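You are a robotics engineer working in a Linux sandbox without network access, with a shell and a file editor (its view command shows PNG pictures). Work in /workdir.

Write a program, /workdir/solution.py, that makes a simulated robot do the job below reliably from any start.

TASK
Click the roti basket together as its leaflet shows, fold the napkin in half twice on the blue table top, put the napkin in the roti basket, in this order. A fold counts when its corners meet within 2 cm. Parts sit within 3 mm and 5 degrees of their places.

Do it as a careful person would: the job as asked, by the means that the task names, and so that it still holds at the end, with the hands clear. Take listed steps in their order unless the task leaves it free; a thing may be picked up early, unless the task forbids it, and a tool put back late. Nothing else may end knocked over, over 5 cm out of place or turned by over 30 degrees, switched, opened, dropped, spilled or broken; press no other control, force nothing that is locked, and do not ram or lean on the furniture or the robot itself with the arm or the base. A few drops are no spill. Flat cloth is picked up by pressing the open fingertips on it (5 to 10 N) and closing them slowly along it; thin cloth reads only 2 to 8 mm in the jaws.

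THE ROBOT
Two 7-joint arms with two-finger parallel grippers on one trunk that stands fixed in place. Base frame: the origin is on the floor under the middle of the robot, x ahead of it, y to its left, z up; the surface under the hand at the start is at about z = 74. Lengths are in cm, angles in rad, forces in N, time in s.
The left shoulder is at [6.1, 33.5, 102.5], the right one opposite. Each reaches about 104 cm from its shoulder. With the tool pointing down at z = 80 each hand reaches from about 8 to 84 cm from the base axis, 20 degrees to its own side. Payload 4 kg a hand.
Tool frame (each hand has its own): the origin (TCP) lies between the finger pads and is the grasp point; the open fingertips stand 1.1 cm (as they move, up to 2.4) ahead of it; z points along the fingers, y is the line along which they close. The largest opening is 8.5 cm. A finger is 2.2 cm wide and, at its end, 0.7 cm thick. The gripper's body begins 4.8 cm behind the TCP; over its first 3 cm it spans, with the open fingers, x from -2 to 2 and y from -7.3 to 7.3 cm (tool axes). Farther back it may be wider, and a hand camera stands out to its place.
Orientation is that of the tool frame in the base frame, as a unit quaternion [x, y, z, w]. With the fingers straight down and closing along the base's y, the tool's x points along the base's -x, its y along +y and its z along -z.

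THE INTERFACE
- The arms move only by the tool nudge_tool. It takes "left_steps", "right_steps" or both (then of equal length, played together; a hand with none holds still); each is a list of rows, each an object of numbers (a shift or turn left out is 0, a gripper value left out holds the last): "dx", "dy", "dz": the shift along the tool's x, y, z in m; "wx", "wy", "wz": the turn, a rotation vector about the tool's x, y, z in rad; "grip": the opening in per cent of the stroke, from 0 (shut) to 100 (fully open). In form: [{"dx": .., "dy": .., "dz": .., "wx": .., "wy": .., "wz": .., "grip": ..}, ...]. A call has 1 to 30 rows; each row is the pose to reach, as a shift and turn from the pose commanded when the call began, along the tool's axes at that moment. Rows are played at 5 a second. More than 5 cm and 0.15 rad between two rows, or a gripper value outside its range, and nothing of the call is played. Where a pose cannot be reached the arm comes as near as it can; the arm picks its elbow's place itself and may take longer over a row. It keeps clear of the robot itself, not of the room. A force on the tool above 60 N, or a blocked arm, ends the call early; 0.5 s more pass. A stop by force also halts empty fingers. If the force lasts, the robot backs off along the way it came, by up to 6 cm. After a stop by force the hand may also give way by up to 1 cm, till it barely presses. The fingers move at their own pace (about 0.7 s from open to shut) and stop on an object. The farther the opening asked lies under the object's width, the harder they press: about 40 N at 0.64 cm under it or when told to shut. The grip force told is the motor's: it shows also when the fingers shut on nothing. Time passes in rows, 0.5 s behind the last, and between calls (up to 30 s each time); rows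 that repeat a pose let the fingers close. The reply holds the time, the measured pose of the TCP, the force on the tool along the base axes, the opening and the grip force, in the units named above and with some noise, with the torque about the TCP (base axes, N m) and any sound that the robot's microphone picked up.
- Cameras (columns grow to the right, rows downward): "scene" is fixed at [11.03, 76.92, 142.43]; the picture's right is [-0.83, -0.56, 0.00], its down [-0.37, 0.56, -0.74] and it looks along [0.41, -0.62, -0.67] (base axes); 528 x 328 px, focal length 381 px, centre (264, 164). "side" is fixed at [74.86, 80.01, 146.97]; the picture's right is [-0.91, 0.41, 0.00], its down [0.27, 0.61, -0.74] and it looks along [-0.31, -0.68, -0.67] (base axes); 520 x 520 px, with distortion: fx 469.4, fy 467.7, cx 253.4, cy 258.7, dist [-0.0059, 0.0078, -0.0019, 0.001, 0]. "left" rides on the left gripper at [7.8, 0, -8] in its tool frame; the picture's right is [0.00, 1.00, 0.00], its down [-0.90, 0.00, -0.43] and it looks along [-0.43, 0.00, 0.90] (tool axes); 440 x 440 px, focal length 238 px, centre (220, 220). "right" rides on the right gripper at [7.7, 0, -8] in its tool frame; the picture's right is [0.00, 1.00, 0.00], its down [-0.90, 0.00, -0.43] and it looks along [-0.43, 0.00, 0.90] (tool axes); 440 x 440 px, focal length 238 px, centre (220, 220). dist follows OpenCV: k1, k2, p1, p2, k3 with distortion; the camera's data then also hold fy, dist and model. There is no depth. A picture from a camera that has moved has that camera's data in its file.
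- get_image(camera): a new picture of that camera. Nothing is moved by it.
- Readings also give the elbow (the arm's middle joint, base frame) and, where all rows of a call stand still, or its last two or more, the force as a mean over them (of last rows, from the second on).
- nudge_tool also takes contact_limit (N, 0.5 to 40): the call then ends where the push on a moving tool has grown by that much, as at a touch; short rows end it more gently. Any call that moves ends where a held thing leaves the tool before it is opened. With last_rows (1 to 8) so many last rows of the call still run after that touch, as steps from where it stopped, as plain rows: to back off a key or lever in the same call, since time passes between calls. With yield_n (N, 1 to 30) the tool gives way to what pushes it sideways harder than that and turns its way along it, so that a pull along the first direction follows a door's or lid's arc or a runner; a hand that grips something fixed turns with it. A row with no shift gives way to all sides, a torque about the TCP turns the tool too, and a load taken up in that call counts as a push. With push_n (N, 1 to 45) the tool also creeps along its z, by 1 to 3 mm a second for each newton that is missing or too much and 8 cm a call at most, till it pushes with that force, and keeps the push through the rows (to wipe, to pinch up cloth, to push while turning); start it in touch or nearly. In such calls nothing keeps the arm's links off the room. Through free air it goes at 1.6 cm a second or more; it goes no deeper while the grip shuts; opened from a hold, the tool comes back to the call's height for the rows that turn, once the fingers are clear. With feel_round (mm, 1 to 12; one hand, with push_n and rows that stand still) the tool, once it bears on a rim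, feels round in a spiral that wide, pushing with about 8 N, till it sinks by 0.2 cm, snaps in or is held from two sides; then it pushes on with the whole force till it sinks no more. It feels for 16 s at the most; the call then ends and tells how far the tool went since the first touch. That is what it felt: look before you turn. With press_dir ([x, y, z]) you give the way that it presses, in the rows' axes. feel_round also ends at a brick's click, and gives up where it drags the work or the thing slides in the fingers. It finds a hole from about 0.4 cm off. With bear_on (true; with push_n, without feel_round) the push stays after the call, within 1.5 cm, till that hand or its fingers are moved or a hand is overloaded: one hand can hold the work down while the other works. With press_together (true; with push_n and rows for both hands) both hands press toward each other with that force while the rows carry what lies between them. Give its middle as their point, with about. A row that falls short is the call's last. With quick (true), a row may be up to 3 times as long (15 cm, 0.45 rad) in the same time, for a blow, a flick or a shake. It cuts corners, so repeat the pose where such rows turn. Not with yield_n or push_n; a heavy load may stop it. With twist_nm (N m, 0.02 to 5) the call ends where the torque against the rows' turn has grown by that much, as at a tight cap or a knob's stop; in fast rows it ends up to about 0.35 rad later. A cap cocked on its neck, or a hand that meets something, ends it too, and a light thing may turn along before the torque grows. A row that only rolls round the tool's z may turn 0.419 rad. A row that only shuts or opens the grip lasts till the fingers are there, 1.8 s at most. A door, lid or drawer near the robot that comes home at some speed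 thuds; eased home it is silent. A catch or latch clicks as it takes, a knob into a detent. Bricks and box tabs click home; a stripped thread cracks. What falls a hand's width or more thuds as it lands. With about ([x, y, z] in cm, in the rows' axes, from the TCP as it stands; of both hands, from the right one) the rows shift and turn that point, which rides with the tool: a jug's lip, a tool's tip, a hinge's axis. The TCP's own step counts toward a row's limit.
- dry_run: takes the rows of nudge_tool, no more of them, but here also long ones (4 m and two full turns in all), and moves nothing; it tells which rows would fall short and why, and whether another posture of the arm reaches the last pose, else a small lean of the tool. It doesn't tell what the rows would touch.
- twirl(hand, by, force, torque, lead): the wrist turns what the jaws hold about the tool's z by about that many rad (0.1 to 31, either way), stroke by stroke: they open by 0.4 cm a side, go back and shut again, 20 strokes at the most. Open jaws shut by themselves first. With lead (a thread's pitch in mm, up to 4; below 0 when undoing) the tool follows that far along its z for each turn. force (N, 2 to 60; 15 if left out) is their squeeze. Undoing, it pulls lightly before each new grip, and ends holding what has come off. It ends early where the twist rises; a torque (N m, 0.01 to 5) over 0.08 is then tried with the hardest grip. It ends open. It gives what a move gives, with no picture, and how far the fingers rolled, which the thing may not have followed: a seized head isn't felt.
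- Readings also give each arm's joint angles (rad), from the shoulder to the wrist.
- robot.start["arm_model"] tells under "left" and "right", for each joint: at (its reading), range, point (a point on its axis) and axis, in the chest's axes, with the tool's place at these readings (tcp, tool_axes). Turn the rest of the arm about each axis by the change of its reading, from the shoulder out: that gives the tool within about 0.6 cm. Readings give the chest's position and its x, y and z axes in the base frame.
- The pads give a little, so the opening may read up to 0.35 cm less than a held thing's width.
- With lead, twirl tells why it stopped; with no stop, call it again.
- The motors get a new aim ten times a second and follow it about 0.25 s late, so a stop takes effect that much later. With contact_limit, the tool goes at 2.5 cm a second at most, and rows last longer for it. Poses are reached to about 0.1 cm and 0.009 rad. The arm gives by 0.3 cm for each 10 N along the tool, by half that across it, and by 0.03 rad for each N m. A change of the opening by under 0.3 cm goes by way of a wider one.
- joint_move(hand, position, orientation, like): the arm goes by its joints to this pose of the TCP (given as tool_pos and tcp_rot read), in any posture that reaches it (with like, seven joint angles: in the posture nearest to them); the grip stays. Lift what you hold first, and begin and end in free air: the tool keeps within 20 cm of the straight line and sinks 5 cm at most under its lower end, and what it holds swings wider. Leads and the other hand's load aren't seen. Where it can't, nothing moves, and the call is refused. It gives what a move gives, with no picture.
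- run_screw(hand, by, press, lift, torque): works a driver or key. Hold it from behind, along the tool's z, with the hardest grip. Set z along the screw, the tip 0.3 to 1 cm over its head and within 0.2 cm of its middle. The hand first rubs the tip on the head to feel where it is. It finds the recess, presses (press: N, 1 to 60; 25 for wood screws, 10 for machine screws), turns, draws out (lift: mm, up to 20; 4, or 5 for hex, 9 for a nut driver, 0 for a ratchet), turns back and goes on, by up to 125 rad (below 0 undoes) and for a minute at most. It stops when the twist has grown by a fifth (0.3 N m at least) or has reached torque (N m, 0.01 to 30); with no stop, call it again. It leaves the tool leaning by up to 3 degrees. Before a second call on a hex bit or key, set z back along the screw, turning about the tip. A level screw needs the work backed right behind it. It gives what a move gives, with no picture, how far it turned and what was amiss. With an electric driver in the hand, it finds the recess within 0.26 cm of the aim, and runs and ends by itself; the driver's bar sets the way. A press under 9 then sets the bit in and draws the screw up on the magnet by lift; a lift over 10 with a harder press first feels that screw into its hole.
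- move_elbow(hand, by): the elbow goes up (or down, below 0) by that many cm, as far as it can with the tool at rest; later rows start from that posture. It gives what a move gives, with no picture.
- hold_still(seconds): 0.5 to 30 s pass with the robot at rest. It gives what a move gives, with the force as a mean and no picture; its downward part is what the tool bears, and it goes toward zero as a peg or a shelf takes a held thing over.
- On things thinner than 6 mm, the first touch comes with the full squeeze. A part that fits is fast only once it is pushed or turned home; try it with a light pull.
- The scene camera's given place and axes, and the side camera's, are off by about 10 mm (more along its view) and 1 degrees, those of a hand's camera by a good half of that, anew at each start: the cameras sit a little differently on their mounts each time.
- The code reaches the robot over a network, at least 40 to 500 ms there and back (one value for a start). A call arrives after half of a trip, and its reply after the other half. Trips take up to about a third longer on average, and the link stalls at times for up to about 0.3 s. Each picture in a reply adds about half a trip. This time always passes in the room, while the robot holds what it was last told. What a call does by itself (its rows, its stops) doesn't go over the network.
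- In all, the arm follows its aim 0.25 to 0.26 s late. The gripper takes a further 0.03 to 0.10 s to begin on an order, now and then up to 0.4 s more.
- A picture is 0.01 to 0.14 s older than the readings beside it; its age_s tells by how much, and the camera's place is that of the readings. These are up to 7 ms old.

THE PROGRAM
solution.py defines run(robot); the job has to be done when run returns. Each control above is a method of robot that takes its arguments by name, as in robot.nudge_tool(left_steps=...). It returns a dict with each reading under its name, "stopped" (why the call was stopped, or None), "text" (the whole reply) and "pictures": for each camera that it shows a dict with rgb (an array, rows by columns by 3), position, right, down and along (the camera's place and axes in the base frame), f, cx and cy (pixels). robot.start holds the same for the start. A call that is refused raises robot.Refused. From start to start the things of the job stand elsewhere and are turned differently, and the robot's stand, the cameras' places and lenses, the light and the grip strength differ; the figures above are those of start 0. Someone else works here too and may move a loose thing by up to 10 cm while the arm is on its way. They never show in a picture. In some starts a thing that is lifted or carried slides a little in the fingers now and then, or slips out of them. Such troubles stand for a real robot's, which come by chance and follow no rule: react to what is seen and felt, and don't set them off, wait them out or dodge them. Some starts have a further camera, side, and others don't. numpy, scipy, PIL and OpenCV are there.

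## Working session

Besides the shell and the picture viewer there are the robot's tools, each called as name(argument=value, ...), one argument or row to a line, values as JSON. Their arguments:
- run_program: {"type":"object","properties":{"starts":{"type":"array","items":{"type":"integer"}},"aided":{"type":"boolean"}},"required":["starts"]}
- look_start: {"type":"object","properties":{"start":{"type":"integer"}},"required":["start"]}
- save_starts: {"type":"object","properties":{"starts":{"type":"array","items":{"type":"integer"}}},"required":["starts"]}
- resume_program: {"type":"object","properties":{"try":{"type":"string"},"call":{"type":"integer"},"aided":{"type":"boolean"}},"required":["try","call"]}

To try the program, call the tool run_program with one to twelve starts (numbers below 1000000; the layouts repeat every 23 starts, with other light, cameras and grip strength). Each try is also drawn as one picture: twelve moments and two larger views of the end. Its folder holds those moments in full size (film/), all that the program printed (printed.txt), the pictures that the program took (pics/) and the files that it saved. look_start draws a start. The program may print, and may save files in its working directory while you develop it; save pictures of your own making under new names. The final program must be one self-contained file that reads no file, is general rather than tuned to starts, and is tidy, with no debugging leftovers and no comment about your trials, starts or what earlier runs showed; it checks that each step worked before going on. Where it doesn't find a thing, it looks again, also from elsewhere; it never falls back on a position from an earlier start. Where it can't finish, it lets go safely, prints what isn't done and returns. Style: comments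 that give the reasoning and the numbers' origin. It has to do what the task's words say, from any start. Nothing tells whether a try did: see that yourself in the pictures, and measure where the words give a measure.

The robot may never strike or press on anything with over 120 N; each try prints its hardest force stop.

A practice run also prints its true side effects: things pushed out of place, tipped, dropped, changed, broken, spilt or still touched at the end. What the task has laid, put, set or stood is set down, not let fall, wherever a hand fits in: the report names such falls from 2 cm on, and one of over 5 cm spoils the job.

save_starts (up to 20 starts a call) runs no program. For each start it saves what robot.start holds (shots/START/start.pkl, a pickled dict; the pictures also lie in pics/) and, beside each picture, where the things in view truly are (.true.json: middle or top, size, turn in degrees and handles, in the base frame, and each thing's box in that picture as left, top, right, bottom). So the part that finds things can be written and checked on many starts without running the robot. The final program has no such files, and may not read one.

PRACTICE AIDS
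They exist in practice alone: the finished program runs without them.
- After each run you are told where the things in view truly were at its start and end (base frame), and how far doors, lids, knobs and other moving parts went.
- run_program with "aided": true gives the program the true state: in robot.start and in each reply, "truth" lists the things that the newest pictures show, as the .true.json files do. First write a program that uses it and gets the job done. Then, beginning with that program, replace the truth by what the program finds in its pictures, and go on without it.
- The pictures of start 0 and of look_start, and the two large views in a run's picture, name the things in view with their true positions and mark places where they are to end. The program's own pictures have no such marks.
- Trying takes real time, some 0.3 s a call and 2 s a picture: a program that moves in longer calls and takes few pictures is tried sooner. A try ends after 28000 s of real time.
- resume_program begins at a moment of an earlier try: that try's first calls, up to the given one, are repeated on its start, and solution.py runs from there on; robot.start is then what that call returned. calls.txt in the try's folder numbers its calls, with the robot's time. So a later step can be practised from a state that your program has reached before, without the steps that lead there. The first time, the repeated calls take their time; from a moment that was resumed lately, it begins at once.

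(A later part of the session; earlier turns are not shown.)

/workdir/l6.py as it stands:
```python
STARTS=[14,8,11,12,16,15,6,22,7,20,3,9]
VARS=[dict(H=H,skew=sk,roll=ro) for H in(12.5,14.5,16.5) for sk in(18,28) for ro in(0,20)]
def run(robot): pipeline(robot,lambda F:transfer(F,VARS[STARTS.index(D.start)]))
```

run_program(
  starts=[14,8,11,12,16,15,6,22,7,20,3,9],
  aided=true,
)

```text
start 14: the program ran to its end; ended at 490 s after 278 calls; force stops 0; side effects: none; picture: runs/047_start14/film.png
truly, at the start (base frame, cm): roti basket middle [54.9, -37.8, 76.2], turned -91.0 degrees; steam grid middle [49.6, 18.0, 74.8], turned -91.0 degrees; steam grid middle [44.6, 41.9, 74.8], turned 164.0 degrees; basket handle middle [68.0, 33.8, 77.2], turned -90.0 degrees; rim trim middle [40.0, -38.3, 74.6], turned 99.0 degrees; basket handle middle [68.0, 26.8, 77.2], turned -90.0 degrees; rim trim middle [76.6, -38.0, 74.6], turned 167.0 degrees; napkin middle [57.6, -2.8, 74.0], its own corners [[41.2, 12.2, 74.1], [42.6, -18.0, 74.1], [73.0, -17.3, 74.2], [71.6, 13.0, 74.1]], 100% lying open; blue table top top [70.0, -6.7, 74.0], turned -90.0 degrees; roti basket top [54.9, -37.8, 75.2], turned -91.0 degrees
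truly, at the end (base frame, cm): roti basket middle [54.7, -31.9, 76.2], turned -7.0 degrees; steam grid middle [59.5, -32.4, 75.2], turned -7.0 degrees; steam grid middle [49.6, -31.1, 75.2], turned 173.0 degrees; basket handle middle [43.8, -30.6, 80.0], turned 174.0 degrees; rim trim middle [55.8, -21.8, 78.3], turned 173.0 degrees; basket handle middle [65.5, -33.1, 80.0], turned 173.0 degrees; rim trim middle [53.5, -42.0, 78.3], turned 173.0 degrees; napkin middle [55.5, -33.7, 76.0], its own corners [[52.5, -23.8, 75.3], [51.7, -24.8, 75.7], [51.2, -24.5, 75.4], [52.2, -24.7, 75.4]], 26% lying open; blue table top top [70.0, -6.7, 74.0], turned -90.0 degrees; roti basket top [54.7, -31.9, 75.2], turned -7.0 degrees

start 8: the program ran to its end; ended at 538 s after 302 calls; force stops 0; side effects: none; picture: runs/047_start8/film.png
truly, at the start (base frame, cm): roti basket middle [55.3, -37.9, 76.2], turned -90.0 degrees; steam grid middle [51.8, 19.1, 74.8], turned -90.0 degrees; steam grid middle [46.5, 36.4, 74.8], turned -9.0 degrees; basket handle middle [68.0, 33.7, 77.2], turned -90.0 degrees; rim trim middle [39.8, -34.9, 74.6], turned 95.0 degrees; basket handle middle [68.0, 26.8, 77.2], turned -90.0 degrees; rim trim middle [81.1, -35.7, 74.6], turned 75.0 degrees; napkin middle [56.2, -6.4, 74.0], its own corners [[39.5, 8.2, 74.1], [41.7, -22.0, 74.1], [72.0, -20.4, 74.2], [69.8, 9.8, 74.1]], 100% lying open; blue table top top [70.0, -6.7, 74.0], turned -90.0 degrees; roti basket top [55.3, -37.9, 75.2], turned -90.0 degrees; roti basket leaflet middle [87.4, -4.2, 87.3], turned -87.0 degrees
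truly, at the end (base frame, cm): roti basket middle [55.9, -35.7, 76.2], turned -6.0 degrees; steam grid middle [61.1, -36.3, 75.2], turned -6.0 degrees; steam grid middle [50.8, -35.0, 75.2], turned -6.0 degrees; basket handle middle [45.0, -34.5, 80.0], turned 174.0 degrees; rim trim middle [76.6, -41.0, 74.6], turned 87.0 degrees; basket handle middle [66.7, -36.9, 80.0], turned 174.0 degrees; rim trim middle [81.1, -35.7, 74.6], turned 75.0 degrees; napkin middle [56.4, -37.6, 75.9], its own corners [[52.3, -28.1, 75.3], [52.0, -28.7, 75.7], [51.3, -28.7, 75.4], [52.1, -28.9, 75.4]], 26% lying open; blue table top top [70.0, -6.7, 74.0], turned -90.0 degrees; roti basket top [55.9, -35.7, 75.2], turned -6.0 degrees

start 11: the program ran to its end; ended at 535 s after 253 calls; force stops 0; side effects: none; picture: runs/047_start11/film.png
truly, at the start (base frame, cm): roti basket middle [56.5, -42.2, 76.2], turned -90.0 degrees; steam grid middle [50.4, 16.7, 74.8], turned -67.0 degrees; steam grid middle [47.5, 33.9, 74.8], turned 103.0 degrees; basket handle middle [68.0, 23.8, 77.2], turned -90.0 degrees; rim trim middle [40.4, -42.8, 74.6], turned 113.0 degrees; basket handle middle [68.0, 16.8, 77.2], turned -90.0 degrees; rim trim middle [77.5, -39.5, 74.6], turned -149.0 degrees; napkin middle [57.1, -10.3, 74.0], its own corners [[40.1, 3.9, 74.1], [42.9, -26.2, 74.1], [73.1, -24.0, 74.2], [70.4, 6.2, 74.1]], 100% lying open; blue table top top [70.0, -16.7, 74.0], turned -90.0 degrees; roti basket top [56.5, -42.2, 75.2], turned -90.0 degrees; roti basket leaflet middle [89.7, -9.7, 87.3], turned -95.0 degrees
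truly, at the end (base frame, cm): roti basket middle [55.7, -40.6, 76.2], turned -7.0 degrees; steam grid middle [60.9, -41.2, 75.2], turned -7.0 degrees; steam grid middle [50.6, -39.9, 75.2], turned 173.0 degrees; basket handle middle [44.9, -39.3, 80.0], turned -7.0 degrees; rim trim middle [54.5, -50.7, 78.3], turned 173.0 degrees; basket handle middle [66.5, -41.9, 80.0], turned 173.0 degrees; rim trim middle [56.9, -30.6, 78.3], turned -7.0 degrees; napkin middle [57.9, -42.0, 75.9], its own corners [[54.9, -31.4, 75.3], [53.9, -33.5, 75.7], [53.5, -33.2, 75.4], [54.5, -32.3, 75.5]], 26% lying open; blue table top top [70.0, -16.7, 74.0], turned -90.0 degrees; roti basket top [55.7, -40.6, 75.2], turned -7.0 degrees

start 12: the program ran to its end; ended at 511 s after 309 calls; force stops 0; side effects: none; picture: runs/047_start12/film.png
truly, at the start (base frame, cm): roti basket middle [46.4, -38.0, 76.2], turned -88.0 degrees; steam grid middle [44.6, 21.8, 74.8], turned -89.0 degrees; steam grid middle [47.0, 40.4, 74.8], turned 30.0 degrees; basket handle middle [63.0, 28.8, 77.2], turned -90.0 degrees; rim trim middle [32.2, -18.4, 74.6], turned -92.0 degrees; basket handle middle [63.0, 21.8, 77.2], turned -90.0 degrees; rim trim middle [73.0, -46.6, 74.6], turned 46.0 degrees; napkin middle [52.6, -7.8, 74.0], its own corners [[36.3, 7.2, 74.1], [37.6, -23.0, 74.1], [68.0, -22.3, 74.2], [66.6, 8.0, 74.1]], 100% lying open; blue table top top [65.0, -11.7, 74.0], turned -90.0 degrees; roti basket top [46.4, -38.0, 75.2], turned -88.0 degrees; roti basket leaflet middle [83.7, -14.1, 87.3], turned -101.0 degrees
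truly, at the end (base frame, cm): roti basket middle [53.8, -37.4, 76.2], turned -7.0 degrees; steam grid middle [58.8, -38.0, 75.2], turned -7.0 degrees; steam grid middle [48.7, -36.7, 75.2], turned 172.0 degrees; basket handle middle [43.0, -36.0, 80.0], turned 172.0 degrees; rim trim middle [55.1, -27.3, 78.3], turned -7.0 degrees; basket handle middle [64.6, -38.8, 80.0], turned 172.0 degrees; rim trim middle [52.4, -47.4, 78.3], turned 172.0 degrees; napkin middle [55.1, -38.3, 75.9], its own corners [[50.0, -28.6, 75.3], [50.2, -30.3, 75.9], [49.6, -29.9, 75.8], [49.9, -29.7, 75.7]], 26% lying open; blue table top top [65.0, -11.7, 74.0], turned -90.0 degrees; roti basket top [53.8, -37.4, 75.2], turned -7.0 degrees

start 16: the program ran to its end; ended at 489 s after 262 calls; force stops 0; side effects: none; picture: runs/047_start16/film.png
truly, at the start (base frame, cm): roti basket middle [56.0, -35.2, 76.2], turned -90.0 degrees; steam grid middle [49.5, 22.1, 74.8], turned -84.0 degrees; steam grid middle [51.3, 41.0, 74.8], turned -135.0 degrees; basket handle middle [68.0, 33.8, 77.2], turned -90.0 degrees; rim trim middle [42.8, -43.3, 74.6], turned 87.0 degrees; basket handle middle [68.0, 26.8, 77.2], turned -90.0 degrees; rim trim middle [85.1, -36.2, 74.6], turned -23.0 degrees; napkin middle [54.3, -2.8, 74.0], its own corners [[40.0, 14.2, 74.1], [37.5, -15.9, 74.1], [67.6, -19.1, 74.2], [70.2, 11.0, 74.1]], 100% lying open; blue table top top [70.0, -6.7, 74.0], turned -90.0 degrees; roti basket top [56.0, -35.2, 75.2], turned -90.0 degrees
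truly, at the end (base frame, cm): roti basket middle [55.2, -33.0, 76.2], turned -7.0 degrees; steam grid middle [50.2, -32.2, 75.2], turned -7.0 degrees; steam grid middle [60.3, -33.6, 75.2], turned -7.0 degrees; basket handle middle [44.4, -31.7, 80.0], turned 173.0 degrees; rim trim middle [54.1, -43.1, 78.3], turned 173.0 degrees; basket handle middle [66.1, -34.2, 80.0], turned 173.0 degrees; rim trim middle [56.4, -22.9, 78.3], turned -7.0 degrees; napkin middle [58.0, -33.3, 76.1], its own corners [[60.2, -24.0, 78.4], [55.1, -25.1, 75.5], [54.1, -24.5, 75.3], [59.6, -24.0, 77.8]], 28% lying open; blue table top top [70.0, -6.7, 74.0], turned -90.0 degrees; roti basket top [55.2, -33.0, 75.2], turned -7.0 degrees

start 15: the program ran to its end; ended at 519 s after 267 calls; force stops 0; side effects: none; picture: runs/047_start15/film.png
truly, at the start (base frame, cm): roti basket middle [49.7, -37.9, 76.2], turned 80.0 degrees; steam grid middle [42.2, 23.5, 74.8], turned -92.0 degrees; steam grid middle [53.6, 42.8, 74.8], turned 76.0 degrees; basket handle middle [63.0, 33.8, 77.2], turned -90.0 degrees; rim trim middle [34.3, -39.1, 74.6], turned -83.0 degrees; basket handle middle [63.0, 26.8, 77.2], turned -90.0 degrees; rim trim middle [68.8, -33.6, 74.6], turned 103.0 degrees; napkin middle [52.8, -1.0, 74.0], its own corners [[36.4, 14.0, 74.1], [37.8, -16.2, 74.1], [68.2, -15.4, 74.2], [66.8, 14.8, 74.1]], 100% lying open; blue table top top [65.0, -6.7, 74.0], turned -90.0 degrees; roti basket top [49.7, -37.9, 75.2], turned 80.0 degrees
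truly, at the end (base frame, cm): roti basket middle [52.1, -30.3, 76.2], turned -7.0 degrees; steam grid middle [46.9, -29.8, 75.2], turned 173.0 degrees; steam grid middle [57.0, -31.0, 75.2], turned -8.0 degrees; basket handle middle [41.2, -28.9, 80.0], turned 173.0 degrees; rim trim middle [50.8, -40.3, 78.3], turned 173.0 degrees; basket handle middle [62.9, -31.6, 80.0], turned 173.0 degrees; rim trim middle [53.3, -20.2, 78.3], turned -7.0 degrees; napkin middle [52.5, -32.2, 76.0], its own corners [[48.1, -23.0, 75.4], [47.8, -23.5, 76.0], [47.2, -23.6, 76.0], [48.0, -23.6, 75.6]], 26% lying open; blue table top top [65.0, -6.7, 74.0], turned -90.0 degrees; roti basket top [52.1, -30.3, 75.2], turned -7.0 degrees

start 6: the program ran to its end; ended at 621 s after 283 calls; force stops 0; side effects: none; picture: runs/047_start6/film.png
truly, at the start (base frame, cm): roti basket middle [63.1, -21.2, 76.2], turned -89.0 degrees; steam grid middle [52.8, 29.9, 74.8], turned -79.0 degrees; steam grid middle [57.0, 48.5, 74.8], turned -105.0 degrees; basket handle middle [73.0, 43.7, 77.2], turned -90.0 degrees; rim trim middle [47.2, -29.8, 74.6], turned -109.0 degrees; basket handle middle [73.0, 36.8, 77.2], turned -90.0 degrees; rim trim middle [78.6, -22.8, 74.6], turned 103.0 degrees; napkin middle [66.8, 5.3, 74.0], its own corners [[50.6, 20.5, 74.1], [51.7, -9.7, 74.1], [82.0, -9.3, 74.2], [81.0, 20.9, 74.1]], 100% lying open; blue table top top [75.0, 3.3, 74.0], turned -90.0 degrees; roti basket top [63.1, -21.2, 75.2], turned -89.0 degrees
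truly, at the end (base frame, cm): roti basket middle [58.6, -32.5, 76.2], turned -7.0 degrees; steam grid middle [63.6, -33.1, 75.2], turned -7.0 degrees; steam grid middle [53.7, -31.8, 75.2], turned 173.0 degrees; basket handle middle [47.7, -31.2, 80.0], turned 173.0 degrees; rim trim middle [57.3, -42.6, 78.3], turned -7.0 degrees; basket handle middle [69.4, -33.9, 80.0], turned 173.0 degrees; rim trim middle [59.8, -22.4, 78.3], turned 173.0 degrees; napkin middle [60.1, -34.1, 75.9], its own corners [[55.5, -24.5, 75.3], [55.9, -25.6, 75.6], [55.2, -25.5, 75.5], [55.2, -25.2, 75.3]], 26% lying open; blue table top top [75.0, 3.3, 74.0], turned -90.0 degrees; roti basket top [58.6, -32.5, 75.2], turned -7.0 degrees

start 22: the program ran to its end; ended at 471 s after 276 calls; force stops 0; side effects: none; picture: runs/047_start22/film.png
truly, at the start (base frame, cm): roti basket middle [57.1, -36.4, 76.2], turned -94.0 degrees; steam grid middle [51.9, 24.3, 74.8], turned 79.0 degrees; steam grid middle [48.4, 40.1, 74.8], turned 75.0 degrees; basket handle middle [68.0, 33.7, 77.2], turned -90.0 degrees; rim trim middle [40.9, -34.6, 74.6], turned -104.0 degrees; basket handle middle [68.0, 26.8, 77.2], turned -90.0 degrees; rim trim middle [83.6, -35.8, 74.6], turned 53.0 degrees; napkin middle [57.6, -2.8, 74.0], its own corners [[41.3, 12.2, 74.1], [42.6, -18.1, 74.1], [73.0, -17.3, 74.2], [71.6, 12.9, 74.1]], 100% lying open; blue table top top [70.0, -6.7, 74.0], turned -90.0 degrees; roti basket top [57.1, -36.4, 75.2], turned -94.0 degrees; roti basket leaflet middle [91.2, -1.8, 87.3], turned -87.0 degrees
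truly, at the end (base frame, cm): roti basket middle [54.1, -32.3, 76.2], turned -6.0 degrees; steam grid middle [59.2, -32.8, 75.2], turned 174.0 degrees; steam grid middle [49.1, -31.7, 75.2], turned 173.0 degrees; basket handle middle [43.3, -31.2, 80.0], turned 174.0 degrees; rim trim middle [53.1, -42.4, 78.3], turned -6.0 degrees; basket handle middle [65.0, -33.5, 80.0], turned 174.0 degrees; rim trim middle [55.2, -22.2, 78.3], turned 174.0 degrees; napkin middle [55.5, -34.3, 76.0], its own corners [[49.6, -25.6, 75.7], [49.9, -27.3, 76.4], [49.1, -27.0, 76.6], [49.5, -26.3, 76.4]], 25% lying open; blue table top top [70.0, -6.7, 74.0], turned -90.0 degrees; roti basket top [54.1, -32.3, 75.2], turned -6.0 degrees

start 7: the program ran to its end; ended at 593 s after 342 calls; force stops 0; side effects: none; picture: runs/047_start7/film.png
truly, at the start (base frame, cm): roti basket middle [56.0, -37.8, 76.2], turned -85.0 degrees; steam grid middle [48.1, 22.2, 74.8], turned -60.0 degrees; steam grid middle [48.1, 43.8, 74.8], turned 41.0 degrees; basket handle middle [68.0, 33.8, 77.2], turned -90.0 degrees; rim trim middle [39.8, -30.0, 74.6], turned -91.0 degrees; basket handle middle [68.0, 26.8, 77.2], turned -90.0 degrees; rim trim middle [87.3, -27.1, 74.6], turned -20.0 degrees; napkin middle [54.3, -5.6, 74.0], its own corners [[39.2, 10.7, 74.1], [38.1, -19.5, 74.1], [68.4, -21.2, 74.2], [69.5, 9.0, 74.1]], 100% lying open; blue table top top [70.0, -6.7, 74.0], turned -90.0 degrees; roti basket top [56.0, -37.8, 75.2], turned -85.0 degrees
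truly, at the end (base frame, cm): roti basket middle [55.2, -34.6, 76.2], turned -7.0 degrees; steam grid middle [60.2, -35.3, 75.2], turned -7.0 degrees; steam grid middle [50.3, -33.8, 75.2], turned -7.0 degrees; basket handle middle [44.4, -33.2, 80.0], turned 173.0 degrees; rim trim middle [54.4, -44.7, 78.2], turned -7.0 degrees; basket handle middle [66.1, -36.0, 80.0], turned 172.0 degrees; rim trim middle [87.3, -27.1, 74.6], turned -20.0 degrees; napkin middle [56.9, -37.1, 76.1], its own corners [[53.3, -27.8, 75.3], [53.4, -28.6, 75.6], [52.8, -28.6, 75.4], [53.1, -28.4, 75.4]], 24% lying open; blue table top top [70.0, -6.7, 74.0], turned -90.0 degrees; roti basket top [55.2, -34.6, 75.2], turned -7.0 degrees

start 20: the program ran to its end; ended at 509 s after 289 calls; force stops 0; side effects: none; picture: runs/047_start20/film.png
truly, at the start (base frame, cm): roti basket middle [46.3, -36.4, 76.2], turned -83.0 degrees; steam grid middle [38.9, 26.3, 74.8], turned -77.0 degrees; steam grid middle [37.8, 41.6, 74.8], turned -80.0 degrees; basket handle middle [58.0, 38.8, 77.2], turned -90.0 degrees; rim trim middle [34.5, -16.3, 74.6], turned 13.0 degrees; basket handle middle [58.0, 31.8, 77.2], turned -90.0 degrees; rim trim middle [71.0, -29.8, 74.6], turned 99.0 degrees; napkin middle [47.6, 2.2, 74.0], its own corners [[31.2, 17.2, 74.1], [32.6, -13.0, 74.1], [63.0, -12.3, 74.2], [61.6, 18.0, 74.1]], 100% lying open; blue table top top [60.0, -1.7, 74.0], turned -90.0 degrees; roti basket top [46.3, -36.4, 75.2], turned -83.0 degrees; roti basket leaflet middle [81.3, 2.7, 87.3], turned -86.0 degrees
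truly, at the end (base frame, cm): roti basket middle [51.0, -27.3, 76.2], turned -7.0 degrees; steam grid middle [46.0, -26.6, 75.2], turned -7.0 degrees; steam grid middle [56.0, -27.7, 75.2], turned -7.0 degrees; basket handle middle [40.2, -25.9, 80.0], turned 173.0 degrees; rim trim middle [49.7, -37.3, 78.3], turned -7.0 degrees; basket handle middle [61.8, -28.6, 80.0], turned 173.0 degrees; rim trim middle [52.2, -17.2, 78.3], turned 173.0 degrees; napkin middle [52.3, -28.5, 75.8], its own corners [[50.5, -17.6, 75.3], [47.3, -20.3, 75.7], [47.2, -20.1, 75.6], [50.3, -18.3, 75.5]], 29% lying open; blue table top top [60.0, -1.7, 74.0], turned -90.0 degrees; roti basket top [51.0, -27.3, 75.2], turned -7.0 degrees

start 3: the program ran to its end; ended at 595 s after 288 calls; force stops 0; side effects: none; picture: runs/047_start3/film.png
truly, at the start (base frame, cm): roti basket middle [63.3, -31.2, 76.2], turned -106.0 degrees; steam grid middle [55.1, 31.2, 74.8], turned 95.0 degrees; steam grid middle [50.6, 54.0, 74.8], turned 153.0 degrees; basket handle middle [73.0, 43.8, 77.2], turned -90.0 degrees; rim trim middle [45.1, -14.4, 74.6], turned -97.0 degrees; basket handle middle [73.0, 36.8, 77.2], turned -90.0 degrees; rim trim middle [82.1, -18.1, 74.6], turned -76.0 degrees; napkin middle [62.6, 7.2, 74.0], its own corners [[46.2, 22.2, 74.1], [47.6, -8.0, 74.1], [78.0, -7.3, 74.2], [76.6, 23.0, 74.1]], 100% lying open; blue table top top [75.0, 3.3, 74.0], turned -90.0 degrees; roti basket top [63.3, -31.2, 75.2], turned -106.0 degrees
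truly, at the end (base frame, cm): roti basket middle [57.7, -31.6, 76.2], turned 173.0 degrees; steam grid middle [52.6, -31.0, 75.2], turned -7.0 degrees; steam grid middle [62.8, -31.9, 75.2], turned -6.0 degrees; basket handle middle [46.9, -30.3, 80.0], turned 173.0 degrees; rim trim middle [56.5, -41.7, 78.3], turned 174.0 degrees; basket handle middle [68.5, -32.8, 80.0], turned 174.0 degrees; rim trim middle [58.9, -21.5, 78.3], turned 173.0 degrees; napkin middle [60.1, -33.3, 76.1], its own corners [[56.2, -23.9, 75.3], [54.4, -25.7, 75.6], [55.0, -24.9, 75.4], [56.0, -24.6, 75.4]], 24% lying open; blue table top top [75.0, 3.3, 74.0], turned -90.0 degrees; roti basket top [57.7, -31.6, 75.2], turned 173.0 degrees

start 9: the program ran to its end; ended at 494 s after 272 calls; force stops 0; side effects: none; picture: runs/047_start9/film.png
truly, at the start (base frame, cm): roti basket middle [65.6, -40.2, 76.2], turned -69.0 degrees; steam grid middle [55.5, 14.2, 74.8], turned -90.0 degrees; steam grid middle [56.9, 32.6, 74.8], turned -33.0 degrees; basket handle middle [73.0, 28.8, 77.2], turned -90.0 degrees; rim trim middle [45.9, -37.3, 74.6], turned -79.0 degrees; basket handle middle [73.0, 21.8, 77.2], turned -90.0 degrees; rim trim middle [81.3, -12.4, 74.6], turned 81.0 degrees; napkin middle [62.6, -7.8, 74.0], its own corners [[46.3, 7.2, 74.1], [47.6, -23.0, 74.1], [78.0, -22.3, 74.2], [76.6, 8.0, 74.1]], 100% lying open; blue table top top [75.0, -11.7, 74.0], turned -90.0 degrees; roti basket top [65.6, -40.2, 75.2], turned -69.0 degrees
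truly, at the end (base frame, cm): roti basket middle [59.8, -37.7, 76.2], turned -7.0 degrees; steam grid middle [64.8, -38.5, 75.2], turned -7.0 degrees; steam grid middle [54.8, -37.1, 75.2], turned -7.0 degrees; basket handle middle [49.0, -36.4, 80.0], turned 173.0 degrees; rim trim middle [58.7, -47.8, 78.3], turned -7.0 degrees; basket handle middle [70.7, -39.0, 80.0], turned 173.0 degrees; rim trim middle [61.0, -27.6, 78.3], turned 173.0 degrees; napkin middle [60.7, -39.5, 75.9], its own corners [[54.7, -31.0, 75.7], [55.0, -31.5, 76.2], [54.4, -31.7, 76.2], [54.6, -31.8, 76.0]], 26% lying open; blue table top top [75.0, -11.7, 74.0], turned -90.0 degrees; roti basket top [59.8, -37.7, 75.2], turned -7.0 degrees
```

```bash
cd /workdir; cat > S <<'E'
#!/bin/sh
# S RUN [starts]: cloth summary
r=$1; shift; [ -z "$1" ] && set -- $(ls -d runs/${r}_start* | sed 's/.*start//' | sort -n)
for s in "$@"; do echo "# $s $(grep -h '^VAR' runs/${r}_start$s/log.txt | tr -d "'{}") $(grep -h '^NAP pinch' runs/${r}_start$s/log.txt | head -1 | sed 's/.*top/top/; s/\(d \[[ 0-9.]\{11\}\).*op/\1] op/')"; grep -h '^FAIL\|^ST\|^TR\|looking again' runs/${r}_start$s/log.txt | sed 's/ z \[.*\] / /; s/ op .*//; s/  */ /g' | cut -c1-100; done
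E
chmod +x S; ./S 047
```

```text
# 3 VAR H: 16.5, skew: 28, roll: 0 top 75.6 d [26.51 26.9 ] op [0.16, 0.16]
ST flat max 1.1 t [0.2 1.1 0.6] r [-0.2 0. -0.7] top 76.1
TR 18 max 1.1 t [0.3 1.1 0.5] r [-0.5 -0.1 -0.8] az 117 L 13.9
TR 6 max 2.5 t [1.5 1.2 0.4] r [0.5 0.6 0.3] az 102 L 17.4
TR 0 max 2.4 t [2.1 1.6 0.5] r [-1.1 -0.5 -0.5] az 121 L 12.8
TR -4 max 2.4 t [2. 1.5 0.5] r [-1.2 -0.5 -0.5] az 118 L 13.0
TR -8 max 2.4 t [2.1 1.4 0.5] r [-1. -0.5 -0.6] az 114 L 15.3
ST end max 2.6 t [2.5 1.5 0.5] r [-0.7 -0.3 -0.5] top 79.0
# 6 VAR H: 14.5, skew: 28, roll: 0 top 75.6 d [26.6  26.8 ] op [0.2, 0.16]
ST flat max 1.0 t [-0.6 0. 0.4] r [-0.7 -0.3 -0.8] top 76.4
TR 18 max 1.1 t [-0.6 -0. 0.5] r [-0.6 -0.4 -0.8] az 116 L 14.4
TR 6 max 1.3 t [-0.2 0.4 0.5] r [-1. -0.5 -0.4] az 104 L 17.1
TR 0 max 0.7 t [-0.2 0.4 0.4] r [-0.5 -0.3 -0.2] az 113 L 13.3
TR -4 max 1.1 t [0. 0.5 0.5] r [-1.1 -0.7 -0.4] az 113 L 15.7
TR -8 max 1.2 t [0.2 0.7 0.6] r [-1.1 -0.8 -0.5] az 116 L 16.4
ST end max 1.2 t [0.2 0.7 0.6] r [-1.2 -0.7 -0.5] top 78.4
# 7 VAR H: 16.5, skew: 18, roll: 0 top 75.6 d [26.54 27.33] op [0.21, 0.22]
it slipped out of the fingers; looking again
it slipped out of the fingers; looking again
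FAIL a trim does not go into its place
ST flat max 1.0 t [-0.1 0.9 0.6] r [-0.6 -0.4 -0.8] top 76.3
TR 18 max 0.9 t [-0.2 0.7 0.6] r [-0.6 -0.4 -0.7] az 115 L 14.1
TR 6 max 1.4 t [-0.2 0.5 0.4] r [-0.1 0.1 0.1] az 107 L 17.4
TR 0 max 1.0 t [0.2 0.8 0.5] r [-0.8 -0.6 -0.5] az 119 L 12.4
TR -4 max 0.9 t [0.1 0.7 0.5] r [-0.8 -0.6 -0.6] az 113 L 12.2
TR -8 max 0.9 t [0.2 0.7 0.4] r [-0.8 -0.6 -0.5] az 109 L 14.8
ST end max 0.9 t [0.3 0.8 0.4] r [-0.8 -0.5 -0.5] top 79.1
# 8 VAR H: 12.5, skew: 18, roll: 20 top 75.6 d [26.64 26.84] op [0.2, 0.21]
FAIL a trim does not go into its place
ST flat max 1.0 t [0. 0.9 0.3] r [-0.3 0.1 -0.7] top 76.2
TR 18 max 1.0 t [0.3 0.9 0.5] r [-0.2 0.3 -0.6] az 151 L 14.4
TR 6 max 0.9 t [0.2 0.9 0.3] r [-0.3 0.1 -0.5] az 125 L 16.5
TR 0 max 1.2 t [0.7 1.2 0.6] r [-0.3 0.2 -0.4] az 126 L 14.3
TR -4 max 1.3 t [0.6 1.3 0.5] r [-0.3 -0. -0.5] az 118 L 15.6
TR -8 max 1.2 t [0.5 1.2 0.5] r [-0.4 -0.1 -0.6] az 114 L 16.0
ST end max 1.2 t [0.5 1.2 0.5] r [-0.4 -0.1 -0.6] top 78.8
# 9 VAR H: 16.5, skew: 28, roll: 20 top 75.6 d [26.71 26.81] op [0.21, 0.21]
ST flat max 0.8 t [-0.1 0.5 0.5] r [-0.3 -0. -0.7] top 76.3
TR 18 max 0.8 t [0. 0.4 0.6] r [-0.6 -0.1 -0.6] az 150 L 14.3
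TR 6 max 1.4 t [-0.2 0.4 0.4] r [-0.1 0.2 0. ] az 130 L 17.2
TR 0 max 0.8 t [0.3 0.8 0.6] r [-0.4 -0. -0.3] az 137 L 14.1
TR -4 max 0.9 t [0.3 0.8 0.7] r [-0.5 -0.2 -0.5] az 131 L 14.6
TR -8 max 0.9 t [0.1 0.7 0.5] r [-0.5 -0.3 -0.6] az 125 L 16.1
ST end max 0.9 t [0.1 0.7 0.6] r [-0.6 -0.4 -0.6] top 78.8
# 11 VAR H: 12.5, skew: 28, roll: 0 top 75.6 d [26.68 26.97] op [0.23, 0.19]
a grid is not where it was; looking again
ST flat max 1.0 t [-0.5 0.2 0.5] r [-0.6 -0.3 -0.7] top 76.4
TR 18 max 0.9 t [-0.5 0. 0.3] r [-0.5 -0.3 -0.8] az 99 L 14.0
TR 6 max 1.9 t [1.3 1.7 0.5] r [-1.3 -0.9 -0.6] az 96 L 16.5
TR 0 max 1.3 t [0.4 0.7 0. ] r [0.4 0.7 0. ] az 111 L 11.1
TR -4 max 1.9 t [1.1 1.4 0.3] r [-0.6 -0.2 -0.1] az 108 L 14.4
TR -8 max 2.4 t [1.7 1.9 0.6] r [-1.6 -1.2 -0.6] az 109 L 16.6
ST end max 2.4 t [1.8 2. 0.7] r [-1.5 -1.1 -0.7] top 79.1
# 12 VAR H: 12.5, skew: 28, roll: 20 top 75.6 d [26.81 27.32] op [0.21, 0.22]
ST flat max 1.1 t [-0.7 0.3 0.4] r [-0.6 -0.3 -0.8] top 76.6
TR 18 max 1.2 t [0. 0.2 0.5] r [-1.2 -0.3 -0.7] az 140 L 14.9
TR 6 max 1.6 t [0.2 0.4 0.4] r [-1.4 -0.5 -0.5] az 121 L 17.4
TR 0 max 1.2 t [0.2 0.5 0.2] r [-1.2 -0.4 -0.5] az 130 L 15.3
TR -4 max 1.8 t [0.6 1. 0.7] r [-1.6 -0.8 -0.9] az 121 L 16.8
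TR -8 max 1.9 t [0.7 1. 0.6] r [-1.7 -1. -0.9] az 118 L 17.3
ST end max 1.8 t [0.8 1. 0.7] r [-1.5 -0.9 -0.9] top 78.8
# 14 VAR H: 12.5, skew: 18, roll: 0 top 75.6 d [26.7  27.  ] op [0.17, 0.15]
ST flat max 1.0 t [-0.1 0.8 0.5] r [-0.1 0.1 -0.7] top 76.1
TR 18 max 0.9 t [0.1 0.7 0.6] r [-0.4 -0. -0.7] az 123 L 14.0
TR 6 max 1.0 t [0.6 1. 0.4] r [-0.5 -0.2 -0.7] az 108 L 16.4
TR 0 max 1.1 t [0.7 1. 0.2] r [ 0.1 0.4 -0.2] az 117 L 12.8
TR -4 max 1.5 t [1.2 1.5 0.6] r [-0.6 -0.2 -0.7] az 111 L 15.7
TR -8 max 1.5 t [1.2 1.5 0.6] r [-0.6 -0.3 -0.8] az 109 L 16.0
ST end max 1.5 t [1.1 1.5 0.7] r [-0.6 -0.1 -0.7] top 78.8
# 15 VAR H: 14.5, skew: 18, roll: 20 top 75.6 d [26.81 27.01] op [0.2, 0.2]
ST flat max 1.1 t [0. 1. 0.3] r [-0.4 0. -0.8] top 76.2
TR 18 max 1.0 t [0.5 1. 0.6] r [-0.3 0.2 -0.6] az 148 L 14.2
TR 6 max 1.7 t [-0.6 -0. -0.2] r [0.6 0.9 0.3] az 128 L 17.1
TR 0 max 1.2 t [0.7 1.1 0.4] r [-0.4 -0. -0.6] az 128 L 14.9
TR -4 max 1.2 t [0.6 1.2 0.4] r [-0.3 -0.1 -0.6] az 120 L 15.8
TR -8 max 1.2 t [0.5 1.1 0.3] r [-0.3 -0.2 -0.6] az 115 L 16.0
ST end max 1.2 t [0.5 1.1 0.4] r [-0.3 -0.1 -0.5] top 79.0
# 16 VAR H: 14.5, skew: 18, roll: 0 top 75.5 d [26.65 26.65] op [0.21, 0.2]
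a trim is not where it was; looking again
ST flat max 1.0 t [-0.5 0.3 0.4] r [-0.7 -0.4 -0.8] top 76.6
TR 18 max 1.1 t [-0.8 -0.1 0.2] r [-0.6 -0.1 -0.8] az 108 L 14.2
TR 6 max 6.7 t [5.3 6.1 0.6] r [-3. -2.6 -0.6] az 74 L 18.3
TR 0 max 7.0 t [5.5 6.4 0.6] r [-1.1 -0.8 -0.1] az 87 L 18.3
TR -4 max 7.0 t [5.1 6.2 0.6] r [1.1 1.4 0.1] az 89 L 13.0
TR -8 max 6.9 t [5.1 6.2 0.6] r [-1.1 -0.3 0. ] az 91 L 16.5
ST end max 6.9 t [4.9 6. 0.6] r [-1.7 -1.2 -0.1] top 79.2
# 20 VAR H: 16.5, skew: 18, roll: 20 top 75.6 d [26.82 26.82] op [0.21, 0.21]
a trim is not where it was; looking again
a trim is not where it was; looking again
a trim is not where it was; looking again
a trim is not where it was; looking again
ST flat max 1.0 t [-0. 0.9 0.5] r [-0.5 -0.2 -0.8] top 76.3
TR 18 max 1.4 t [0.9 1.4 0.5] r [-0.8 -0.4 -0.7] az 126 L 14.4
TR 6 max 4.2 t [3.1 3.5 0.4] r [ 0.3 0.2 -0.4] az 112 L 18.2
TR 0 max 3.7 t [2.9 3. 0.1] r [-0.5 -0. -0.2] az 115 L 13.0
TR -4 max 3.7 t [3. 3.2 0.1] r [-0.9 -0.4 -0.2] az 111 L 14.7
TR -8 max 4.2 t [3.8 3.9 0.4] r [-1.7 -1.5 -0.6] az 106 L 17.2
ST end max 4.2 t [3.9 4. 0.4] r [-1.5 -1.2 -0.6] top 77.8
# 22 VAR H: 14.5, skew: 28, roll: 20 top 75.6 d [26.61 26.91] op [0.2, 0.2]
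ST flat max 1.1 t [-0.5 0.2 0.5] r [-0.6 -0.2 -0.8] top 76.3
TR 18 max 0.9 t [0.5 0.5 0.7] r [-0.7 -0. -0.2] az 153 L 14.0
TR 6 max 2.2 t [0.3 0.9 0.4] r [-0.4 -0. 0.1] az 130 L 16.8
TR 0 max 1.7 t [1.1 1.4 0.7] r [-1.2 -0.5 -0.3] az 139 L 14.3
TR -4 max 1.9 t [0.8 1.4 0.6] r [-1.4 -0.8 -0.4] az 131 L 15.4
TR -8 max 1.9 t [0.8 1.2 0.5] r [-1.5 -0.9 -0.5] az 124 L 15.8
ST end max 1.9 t [0.8 1.3 0.5] r [-1.5 -0.8 -0.5] top 79.6
```

```bash
cd /workdir && ls && wc -l p*.py dev2.py tr.py l6.py lab.py && cat p1_motion.py
```

```text
L
S
_m.py
a.png
a1.py
a2.py
base.py
build.sh
c1.py
c10.py
c11.py
c12.py
c13.py
c14.py
c15.py
c16.py
c17.py
c2.py
c3.py
c4.py
c5.py
c6.py
c7.py
c8.py
c9.py
cal.py
caltest.py
cbase.py
cl.py
crop.py
dev.py
dev2.py
l1.py
l2.py
l3.py
l4.py
l5.py
l6.py
lab.py
last.sh
lg.py
m1.py
mm.py
mock.py
mocka.py
mockb.py
mont.py
nl.py
old
p1_motion.py
p2_old.py.txt
p2_vision.py
p3_scene.py
p4_basket.py
p5_cloth.py
p5_old.txt
p6_main.py
pics
pin.py
q22.txt
q7.txt
r8.py
r9.py
runs
shots
solution.py
start0
t1.py
t2.py
t20.py
t21.py
t22.py
t23.py
t24.py
t25.py
t26.py
t3.py
t30.py
t4.py
t5.py
t6.py
tab.py
tmp.png
tr.py
trm.py
v
v.png
vt.py
vu.py
  296 p1_motion.py
  445 p2_vision.py
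  218 p3_scene.py
  415 p4_basket.py
  238 p5_cloth.py
   48 p6_main.py
   15 pin.py
   98 dev2.py
   37 tr.py
    3 l6.py
   31 lab.py
 1844 total
import itertools
from collections import namedtuple

import cv2
import numpy as np
from scipy.optimize import least_squares
from scipy.spatial.transform import Rotation

HANDS = ("left", "right")
UP = np.array([0.0, 0.0, 1.0])
TABLE = 74.0            # height of the table top, from the task sheet
TIP = 2.42              # nearly shut fingertips ahead of the TCP, by touch
STROKE = 8.53           # opening at grip 100
ROW_SHIFT = 4.5         # a row may shift 5 cm and turn 0.15 rad
ROW_TURN = 0.14
REACH = 72.0            # shoulder to wrist: 73.5 stretched, less a reserve
CAMERA = np.array([7.7, 0, -8])     # a hand's camera in the tool's frame,
SIGHT = np.array([-0.43, 0, 0.9])   # and the way it looks
CRUISE = 91.0           # the open fingers then clear the basket's handles


class Trouble(Exception):
    """A step did not work."""


class Mishap(Trouble):
    """A thing is not where it was thought to be; a new look may mend that."""


# ------------------------------------------------------------------ geometry

def unit(v):
    return np.asarray(v, float) / np.linalg.norm(v)


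def heading(degrees):
    a = np.radians(degrees)
    return np.array([np.cos(a), np.sin(a), 0.0])


def azimuth(v):
    return np.degrees(np.arctan2(v[1], v[0]))


def wrap(degrees, period=360.0):
    return (degrees + period / 2) % period - period / 2


def turn(axis, degrees):
    return Rotation.from_rotvec(unit(axis) * np.radians(degrees)).as_matrix()


def at_height(p, z):
    return np.array([p[0], p[1], z])


def down(side, lean=0.0, toward=None):
    """Tool axes with the fingers down and the camera on the azimuth `side`.

    The fingers then swing by `lean` degrees to the azimuth `toward`, which is
    the camera's side if left out."""
    x = heading(side)
    axes = np.column_stack([x, np.cross(-UP, x), -UP])
    way = x if toward is None else heading(toward)
    return turn(np.cross(way, UP), lean) @ axes


class Pose:
    """A place `p` and axes `R`; a @ b is b, given in a's frame."""

    def __init__(self, p, R):
        self.p, self.R = np.array(p, float), np.array(R, float)

    def __matmul__(self, other):
        return Pose(self.point(other.p), self.R @ other.R)

    def point(self, local):
        return self.p + np.asarray(local, float) @ self.R.T

    def local(self, point):
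        return (np.asarray(point, float) - self.p) @ self.R

    def inverse(self):
        return Pose(-self.p @ self.R, self.R.T)

    def shifted(self, by):
        return Pose(self.p + by, self.R)

    def backed(self, cm):
        return self.shifted(-cm * self.R[:, 2])

    @property
    def yaw(self):
        return azimuth(self.R[:, 0])


def flat(x, y, yaw, z=TABLE):
    return Pose([x, y, z], turn(UP, yaw))


def tip_ahead(opening):
    """The fingertips draw back as the fingers open (measured by touch)."""
    return np.interp(opening, [1.7, 3.0, 5.1, STROKE], [TIP, 2.35, 2.06, 1.08])


def tips_at(point, axes):
    return Pose(point, axes).backed(TIP)


def between(a, b, step=ROW_SHIFT, extra_turns=0, rows=1):
    """Poses on the straight way from a to b. The tool's z swings the short
    way; the roll about it can take whole turns more or less."""
    normal = np.cross(a.R[:, 2], b.R[:, 2])
    sine = np.linalg.norm(normal)
    swing = normal / max(sine, 1e-9) * np.arctan2(sine, a.R[:, 2] @ b.R[:, 2])
    swung = Rotation.from_rotvec(swing).as_matrix() @ a.R
    roll = Rotation.from_matrix(swung.T @ b.R).as_rotvec()[2]
    roll += 2 * np.pi * extra_turns
    count = max(rows, np.linalg.norm(b.p - a.p) / step,
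                np.hypot(np.linalg.norm(swing), roll) / ROW_TURN)
    count = int(np.ceil(count))
    return [Pose(a.p + (b.p - a.p) * f,
                 Rotation.from_rotvec(swing * f).as_matrix() @ a.R
                 @ Rotation.from_rotvec([0, 0, roll * f]).as_matrix())
            for f in np.arange(1, count + 1) / count]


# ---------------------------------------------------------------------- arms

class Arms:
    """Moves the hands to poses in the base frame."""

    def __init__(self, robot):
        self.robot = robot
        self.reply = robot.start
        self.snaps = 0      # how many times a part was heard to snap in
        self.aim = {hand: self.pose(hand) for hand in HANDS}
        self.shoulder, self.roll_sign = {}, {}
        for hand in HANDS:
            model = robot.start["arm_model"][hand]
            joint = np.array(model["point"])
            self.shoulder[hand] = joint[1] + robot.start["chest position"]
            self.upper_arm = np.linalg.norm(joint[3] - joint[1])
            self.forearm = np.linalg.norm(joint[5] - joint[3])
            self.hand_length = np.linalg.norm(model["tcp"] - joint[5])
            # The right arm counts its last joint the other way round.
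            self.roll_sign[hand] = np.sign(np.dot(model["axis"][6], -UP))

    def pose(self, hand):
        axes = Rotation.from_quat(self.reply[hand + "_tcp_rot"]).as_matrix()
        return Pose(self.reply[hand + "_tool_pos"], axes)

    def opening(self, hand):
        return self.reply[hand + "_opening"]

    def posture(self, hand, pose):
        """Shoulder-to-wrist distance, wrist bend and wrist roll (degrees) of
        the arm at this pose, with the elbow straight up."""
        wrist = pose.backed(self.hand_length).p
        span = np.linalg.norm(wrist - self.shoulder[hand])
        along = (wrist - self.shoulder[hand]) / span
        a, b = self.upper_arm, self.forearm
        d = np.clip(span, a - b + 0.1, a + b - 0.1)
        foot = (a * a - b * b + d * d) / (2 * d)
        rise = unit(UP - along * along[2]) * np.sqrt(a * a - foot * foot)
        fore = unit((d - foot) * along - rise) @ pose.R
        return span, np.degrees(np.arccos(fore[2])), -azimuth(fore)

    def strain(self, hand, pose):
        """Near 0 for an easy pose, over 1 for one at the arm's limits."""
        span, bend, roll = self.posture(hand, pose)
        # The elbow folds to 24 cm, the wrist bends 117 and rolls 175 degrees;
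        # past 150 the arm swings its elbow far out to spare the wrist.
        # A nearly straight wrist has to spin fast for a small move.
        return max((span - REACH + 6) / 6, (31 - span) / 5, (bend - 102) / 12,
                   (25 - bend) / 18, (abs(roll) - 110) / 45, 0.0)

    def unwind(self, hand, pose):
        """Goes by the joints to a pose in free air, ending elbow up."""
        span, bend, roll = self.posture(hand, pose)
        way = azimuth(pose.backed(self.hand_length).p - self.shoulder[hand])
        sign = self.roll_sign[hand]
        like = np.radians([-sign * way, 35, 0, 75, 0, bend, sign * roll])
        self.reply = self.robot.joint_move(
            hand=hand, position=pose.p.tolist(), like=like.tolist(),
            orientation=Rotation.from_matrix(pose.R).as_quat().tolist())
        self.aim[hand] = self.pose(hand)

    def route(self, hand, goals, step=ROW_SHIFT):
        """Poses through the goals, rolling the way that the wrist can go."""
        here = self.pose(hand)
        joint = self.reply[hand + "_joint angles"][6] * self.roll_sign[hand]
        roll = np.degrees(joint)
        roll += wrap(self.posture(hand, here)[2] - roll)
        poses = []
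        for goal in goals:
            for pose in between(here, goal):
                roll += wrap(self.posture(hand, pose)[2] - roll)
            # A little overwinding is better than a whole turn on a short way.
            turns = -round(roll / 360) if abs(roll) > 190 else 0
            poses += between(here, goal, step, turns)
            here, roll = goal, roll + 360 * turns
        return poses

    def nudge(self, **arguments):
        self.reply = self.robot.nudge_tool(**arguments)
        self.aim = {hand: self.pose(hand) for hand in HANDS}
        self.snaps += any("heard" in line and "snap" in line
                          for line in self.reply["text"].splitlines())

    def play(self, paths, grip=None, **options):
        """Runs the hands through lists of poses of equal length. Returns
        whether they got to the end."""
        count = len(next(iter(paths.values())))
        done = 0
        while done < count:
            # 21 rows turn less than half a turn, so no rotation vector flips.
            batch = min(21, count - done)
            starts = {hand: self.aim[hand] for hand in paths}
            lead = max(len(between(starts[h], paths[h][done])) for h in paths)
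            if lead > 1:
                batch = 1
            steps, ends = {}, {}
            for hand, start in starts.items():
                poses = between(start, paths[hand][done], rows=lead)
                poses = (poses + paths[hand][done + 1:done + batch])[:21]
                steps[hand + "_steps"] = [self.row(start, pose, grip)
                                          for pose in poses]
                ends[hand] = poses[-1]
            self.nudge(**steps, **options)
            if self.reply["stopped"] or "out of reach" in self.reply["text"]:
                return False
            # Rows count from the commanded pose, which each move misses anew
            # by about 0.05 cm. So the readings correct it only by a quarter.
            for hand, end in ends.items():
                told = self.pose(hand)
                if np.linalg.norm(told.p - end.p) < 0.25 and "push_n" not in options:
                    self.aim[hand] = between(end, told, rows=4)[0]
            done += batch if lead <= 21 else 0
        return True

    @staticmethod
    def row(start, pose, grip):
        step = start.inverse() @ pose
        numbers = [*step.p / 100, *Rotation.from_matrix(step.R).as_rotvec()]
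        row = dict(zip(("dx", "dy", "dz", "wx", "wy", "wz"), map(float, numbers)))
        if grip is not None:
            row["grip"] = float(min(100, 100 * grip / STROKE))
        return row

    def move(self, hand, *goals, step=ROW_SHIFT, **options):
        return self.play({hand: self.route(hand, goals, step)}, **options)

    def move_both(self, goals, step=ROW_SHIFT, **options):
        """Straight to the goals, all hands in the same time."""
        rows = max(len(between(self.pose(h), g, step)) for h, g in goals.items())
        return self.play({h: between(self.pose(h), g, step, rows=rows)
                          for h, g in goals.items()}, **options)

    def grip(self, hands, opening):
        row = {"grip": float(min(100, 100 * opening / STROKE))}
        aim = self.aim
        self.nudge(**{hand + "_steps": [row] for hand in hands})
        if not self.reply["stopped"]:
            self.aim = aim

    def go(self, hand, *goals, **options):
        """A move through free air, which has to succeed."""
        if not self.move(hand, *goals, **options):
            self.fail(hand)

    def fail(self, hand):
        why = self.reply["stopped"] or "the pose is out of reach"
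        if "left the tool" in why:
            raise Mishap("it slipped out of the fingers")
        raise Trouble(f"the {hand} hand did not get there: {why}")

    def travel(self, hand, goal, grip=None):
        """To a pose by way of the air above the things. The hand backs along
        its fingers, or rises and rights itself if that is easier on the arm."""
        def raised(pose):
            if pose.p[2] >= CRUISE:
                return pose
            return min(pose.backed((pose.p[2] - CRUISE) / pose.R[2, 2]),
                       Pose(at_height(pose.p, CRUISE), down(pose.yaw)),
                       key=lambda way: max(0.85, self.strain(hand, way)))

        there = self.move(hand, raised(self.pose(hand)), raised(goal), goal, grip=grip)
        if self.reply["stopped"]:
            self.fail(hand)
        # The arm may have drifted into a posture that doesn't reach the goal,
        # or flipped its shoulder over, whose first joint then soon runs out.
        if not there or self.reply[hand + "_joint angles"][1] < -0.4:
            self.go(hand, raised(self.pose(hand)))
            self.unwind(hand, raised(goal).backed(5))
            self.go(hand, goal, grip=grip)
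```

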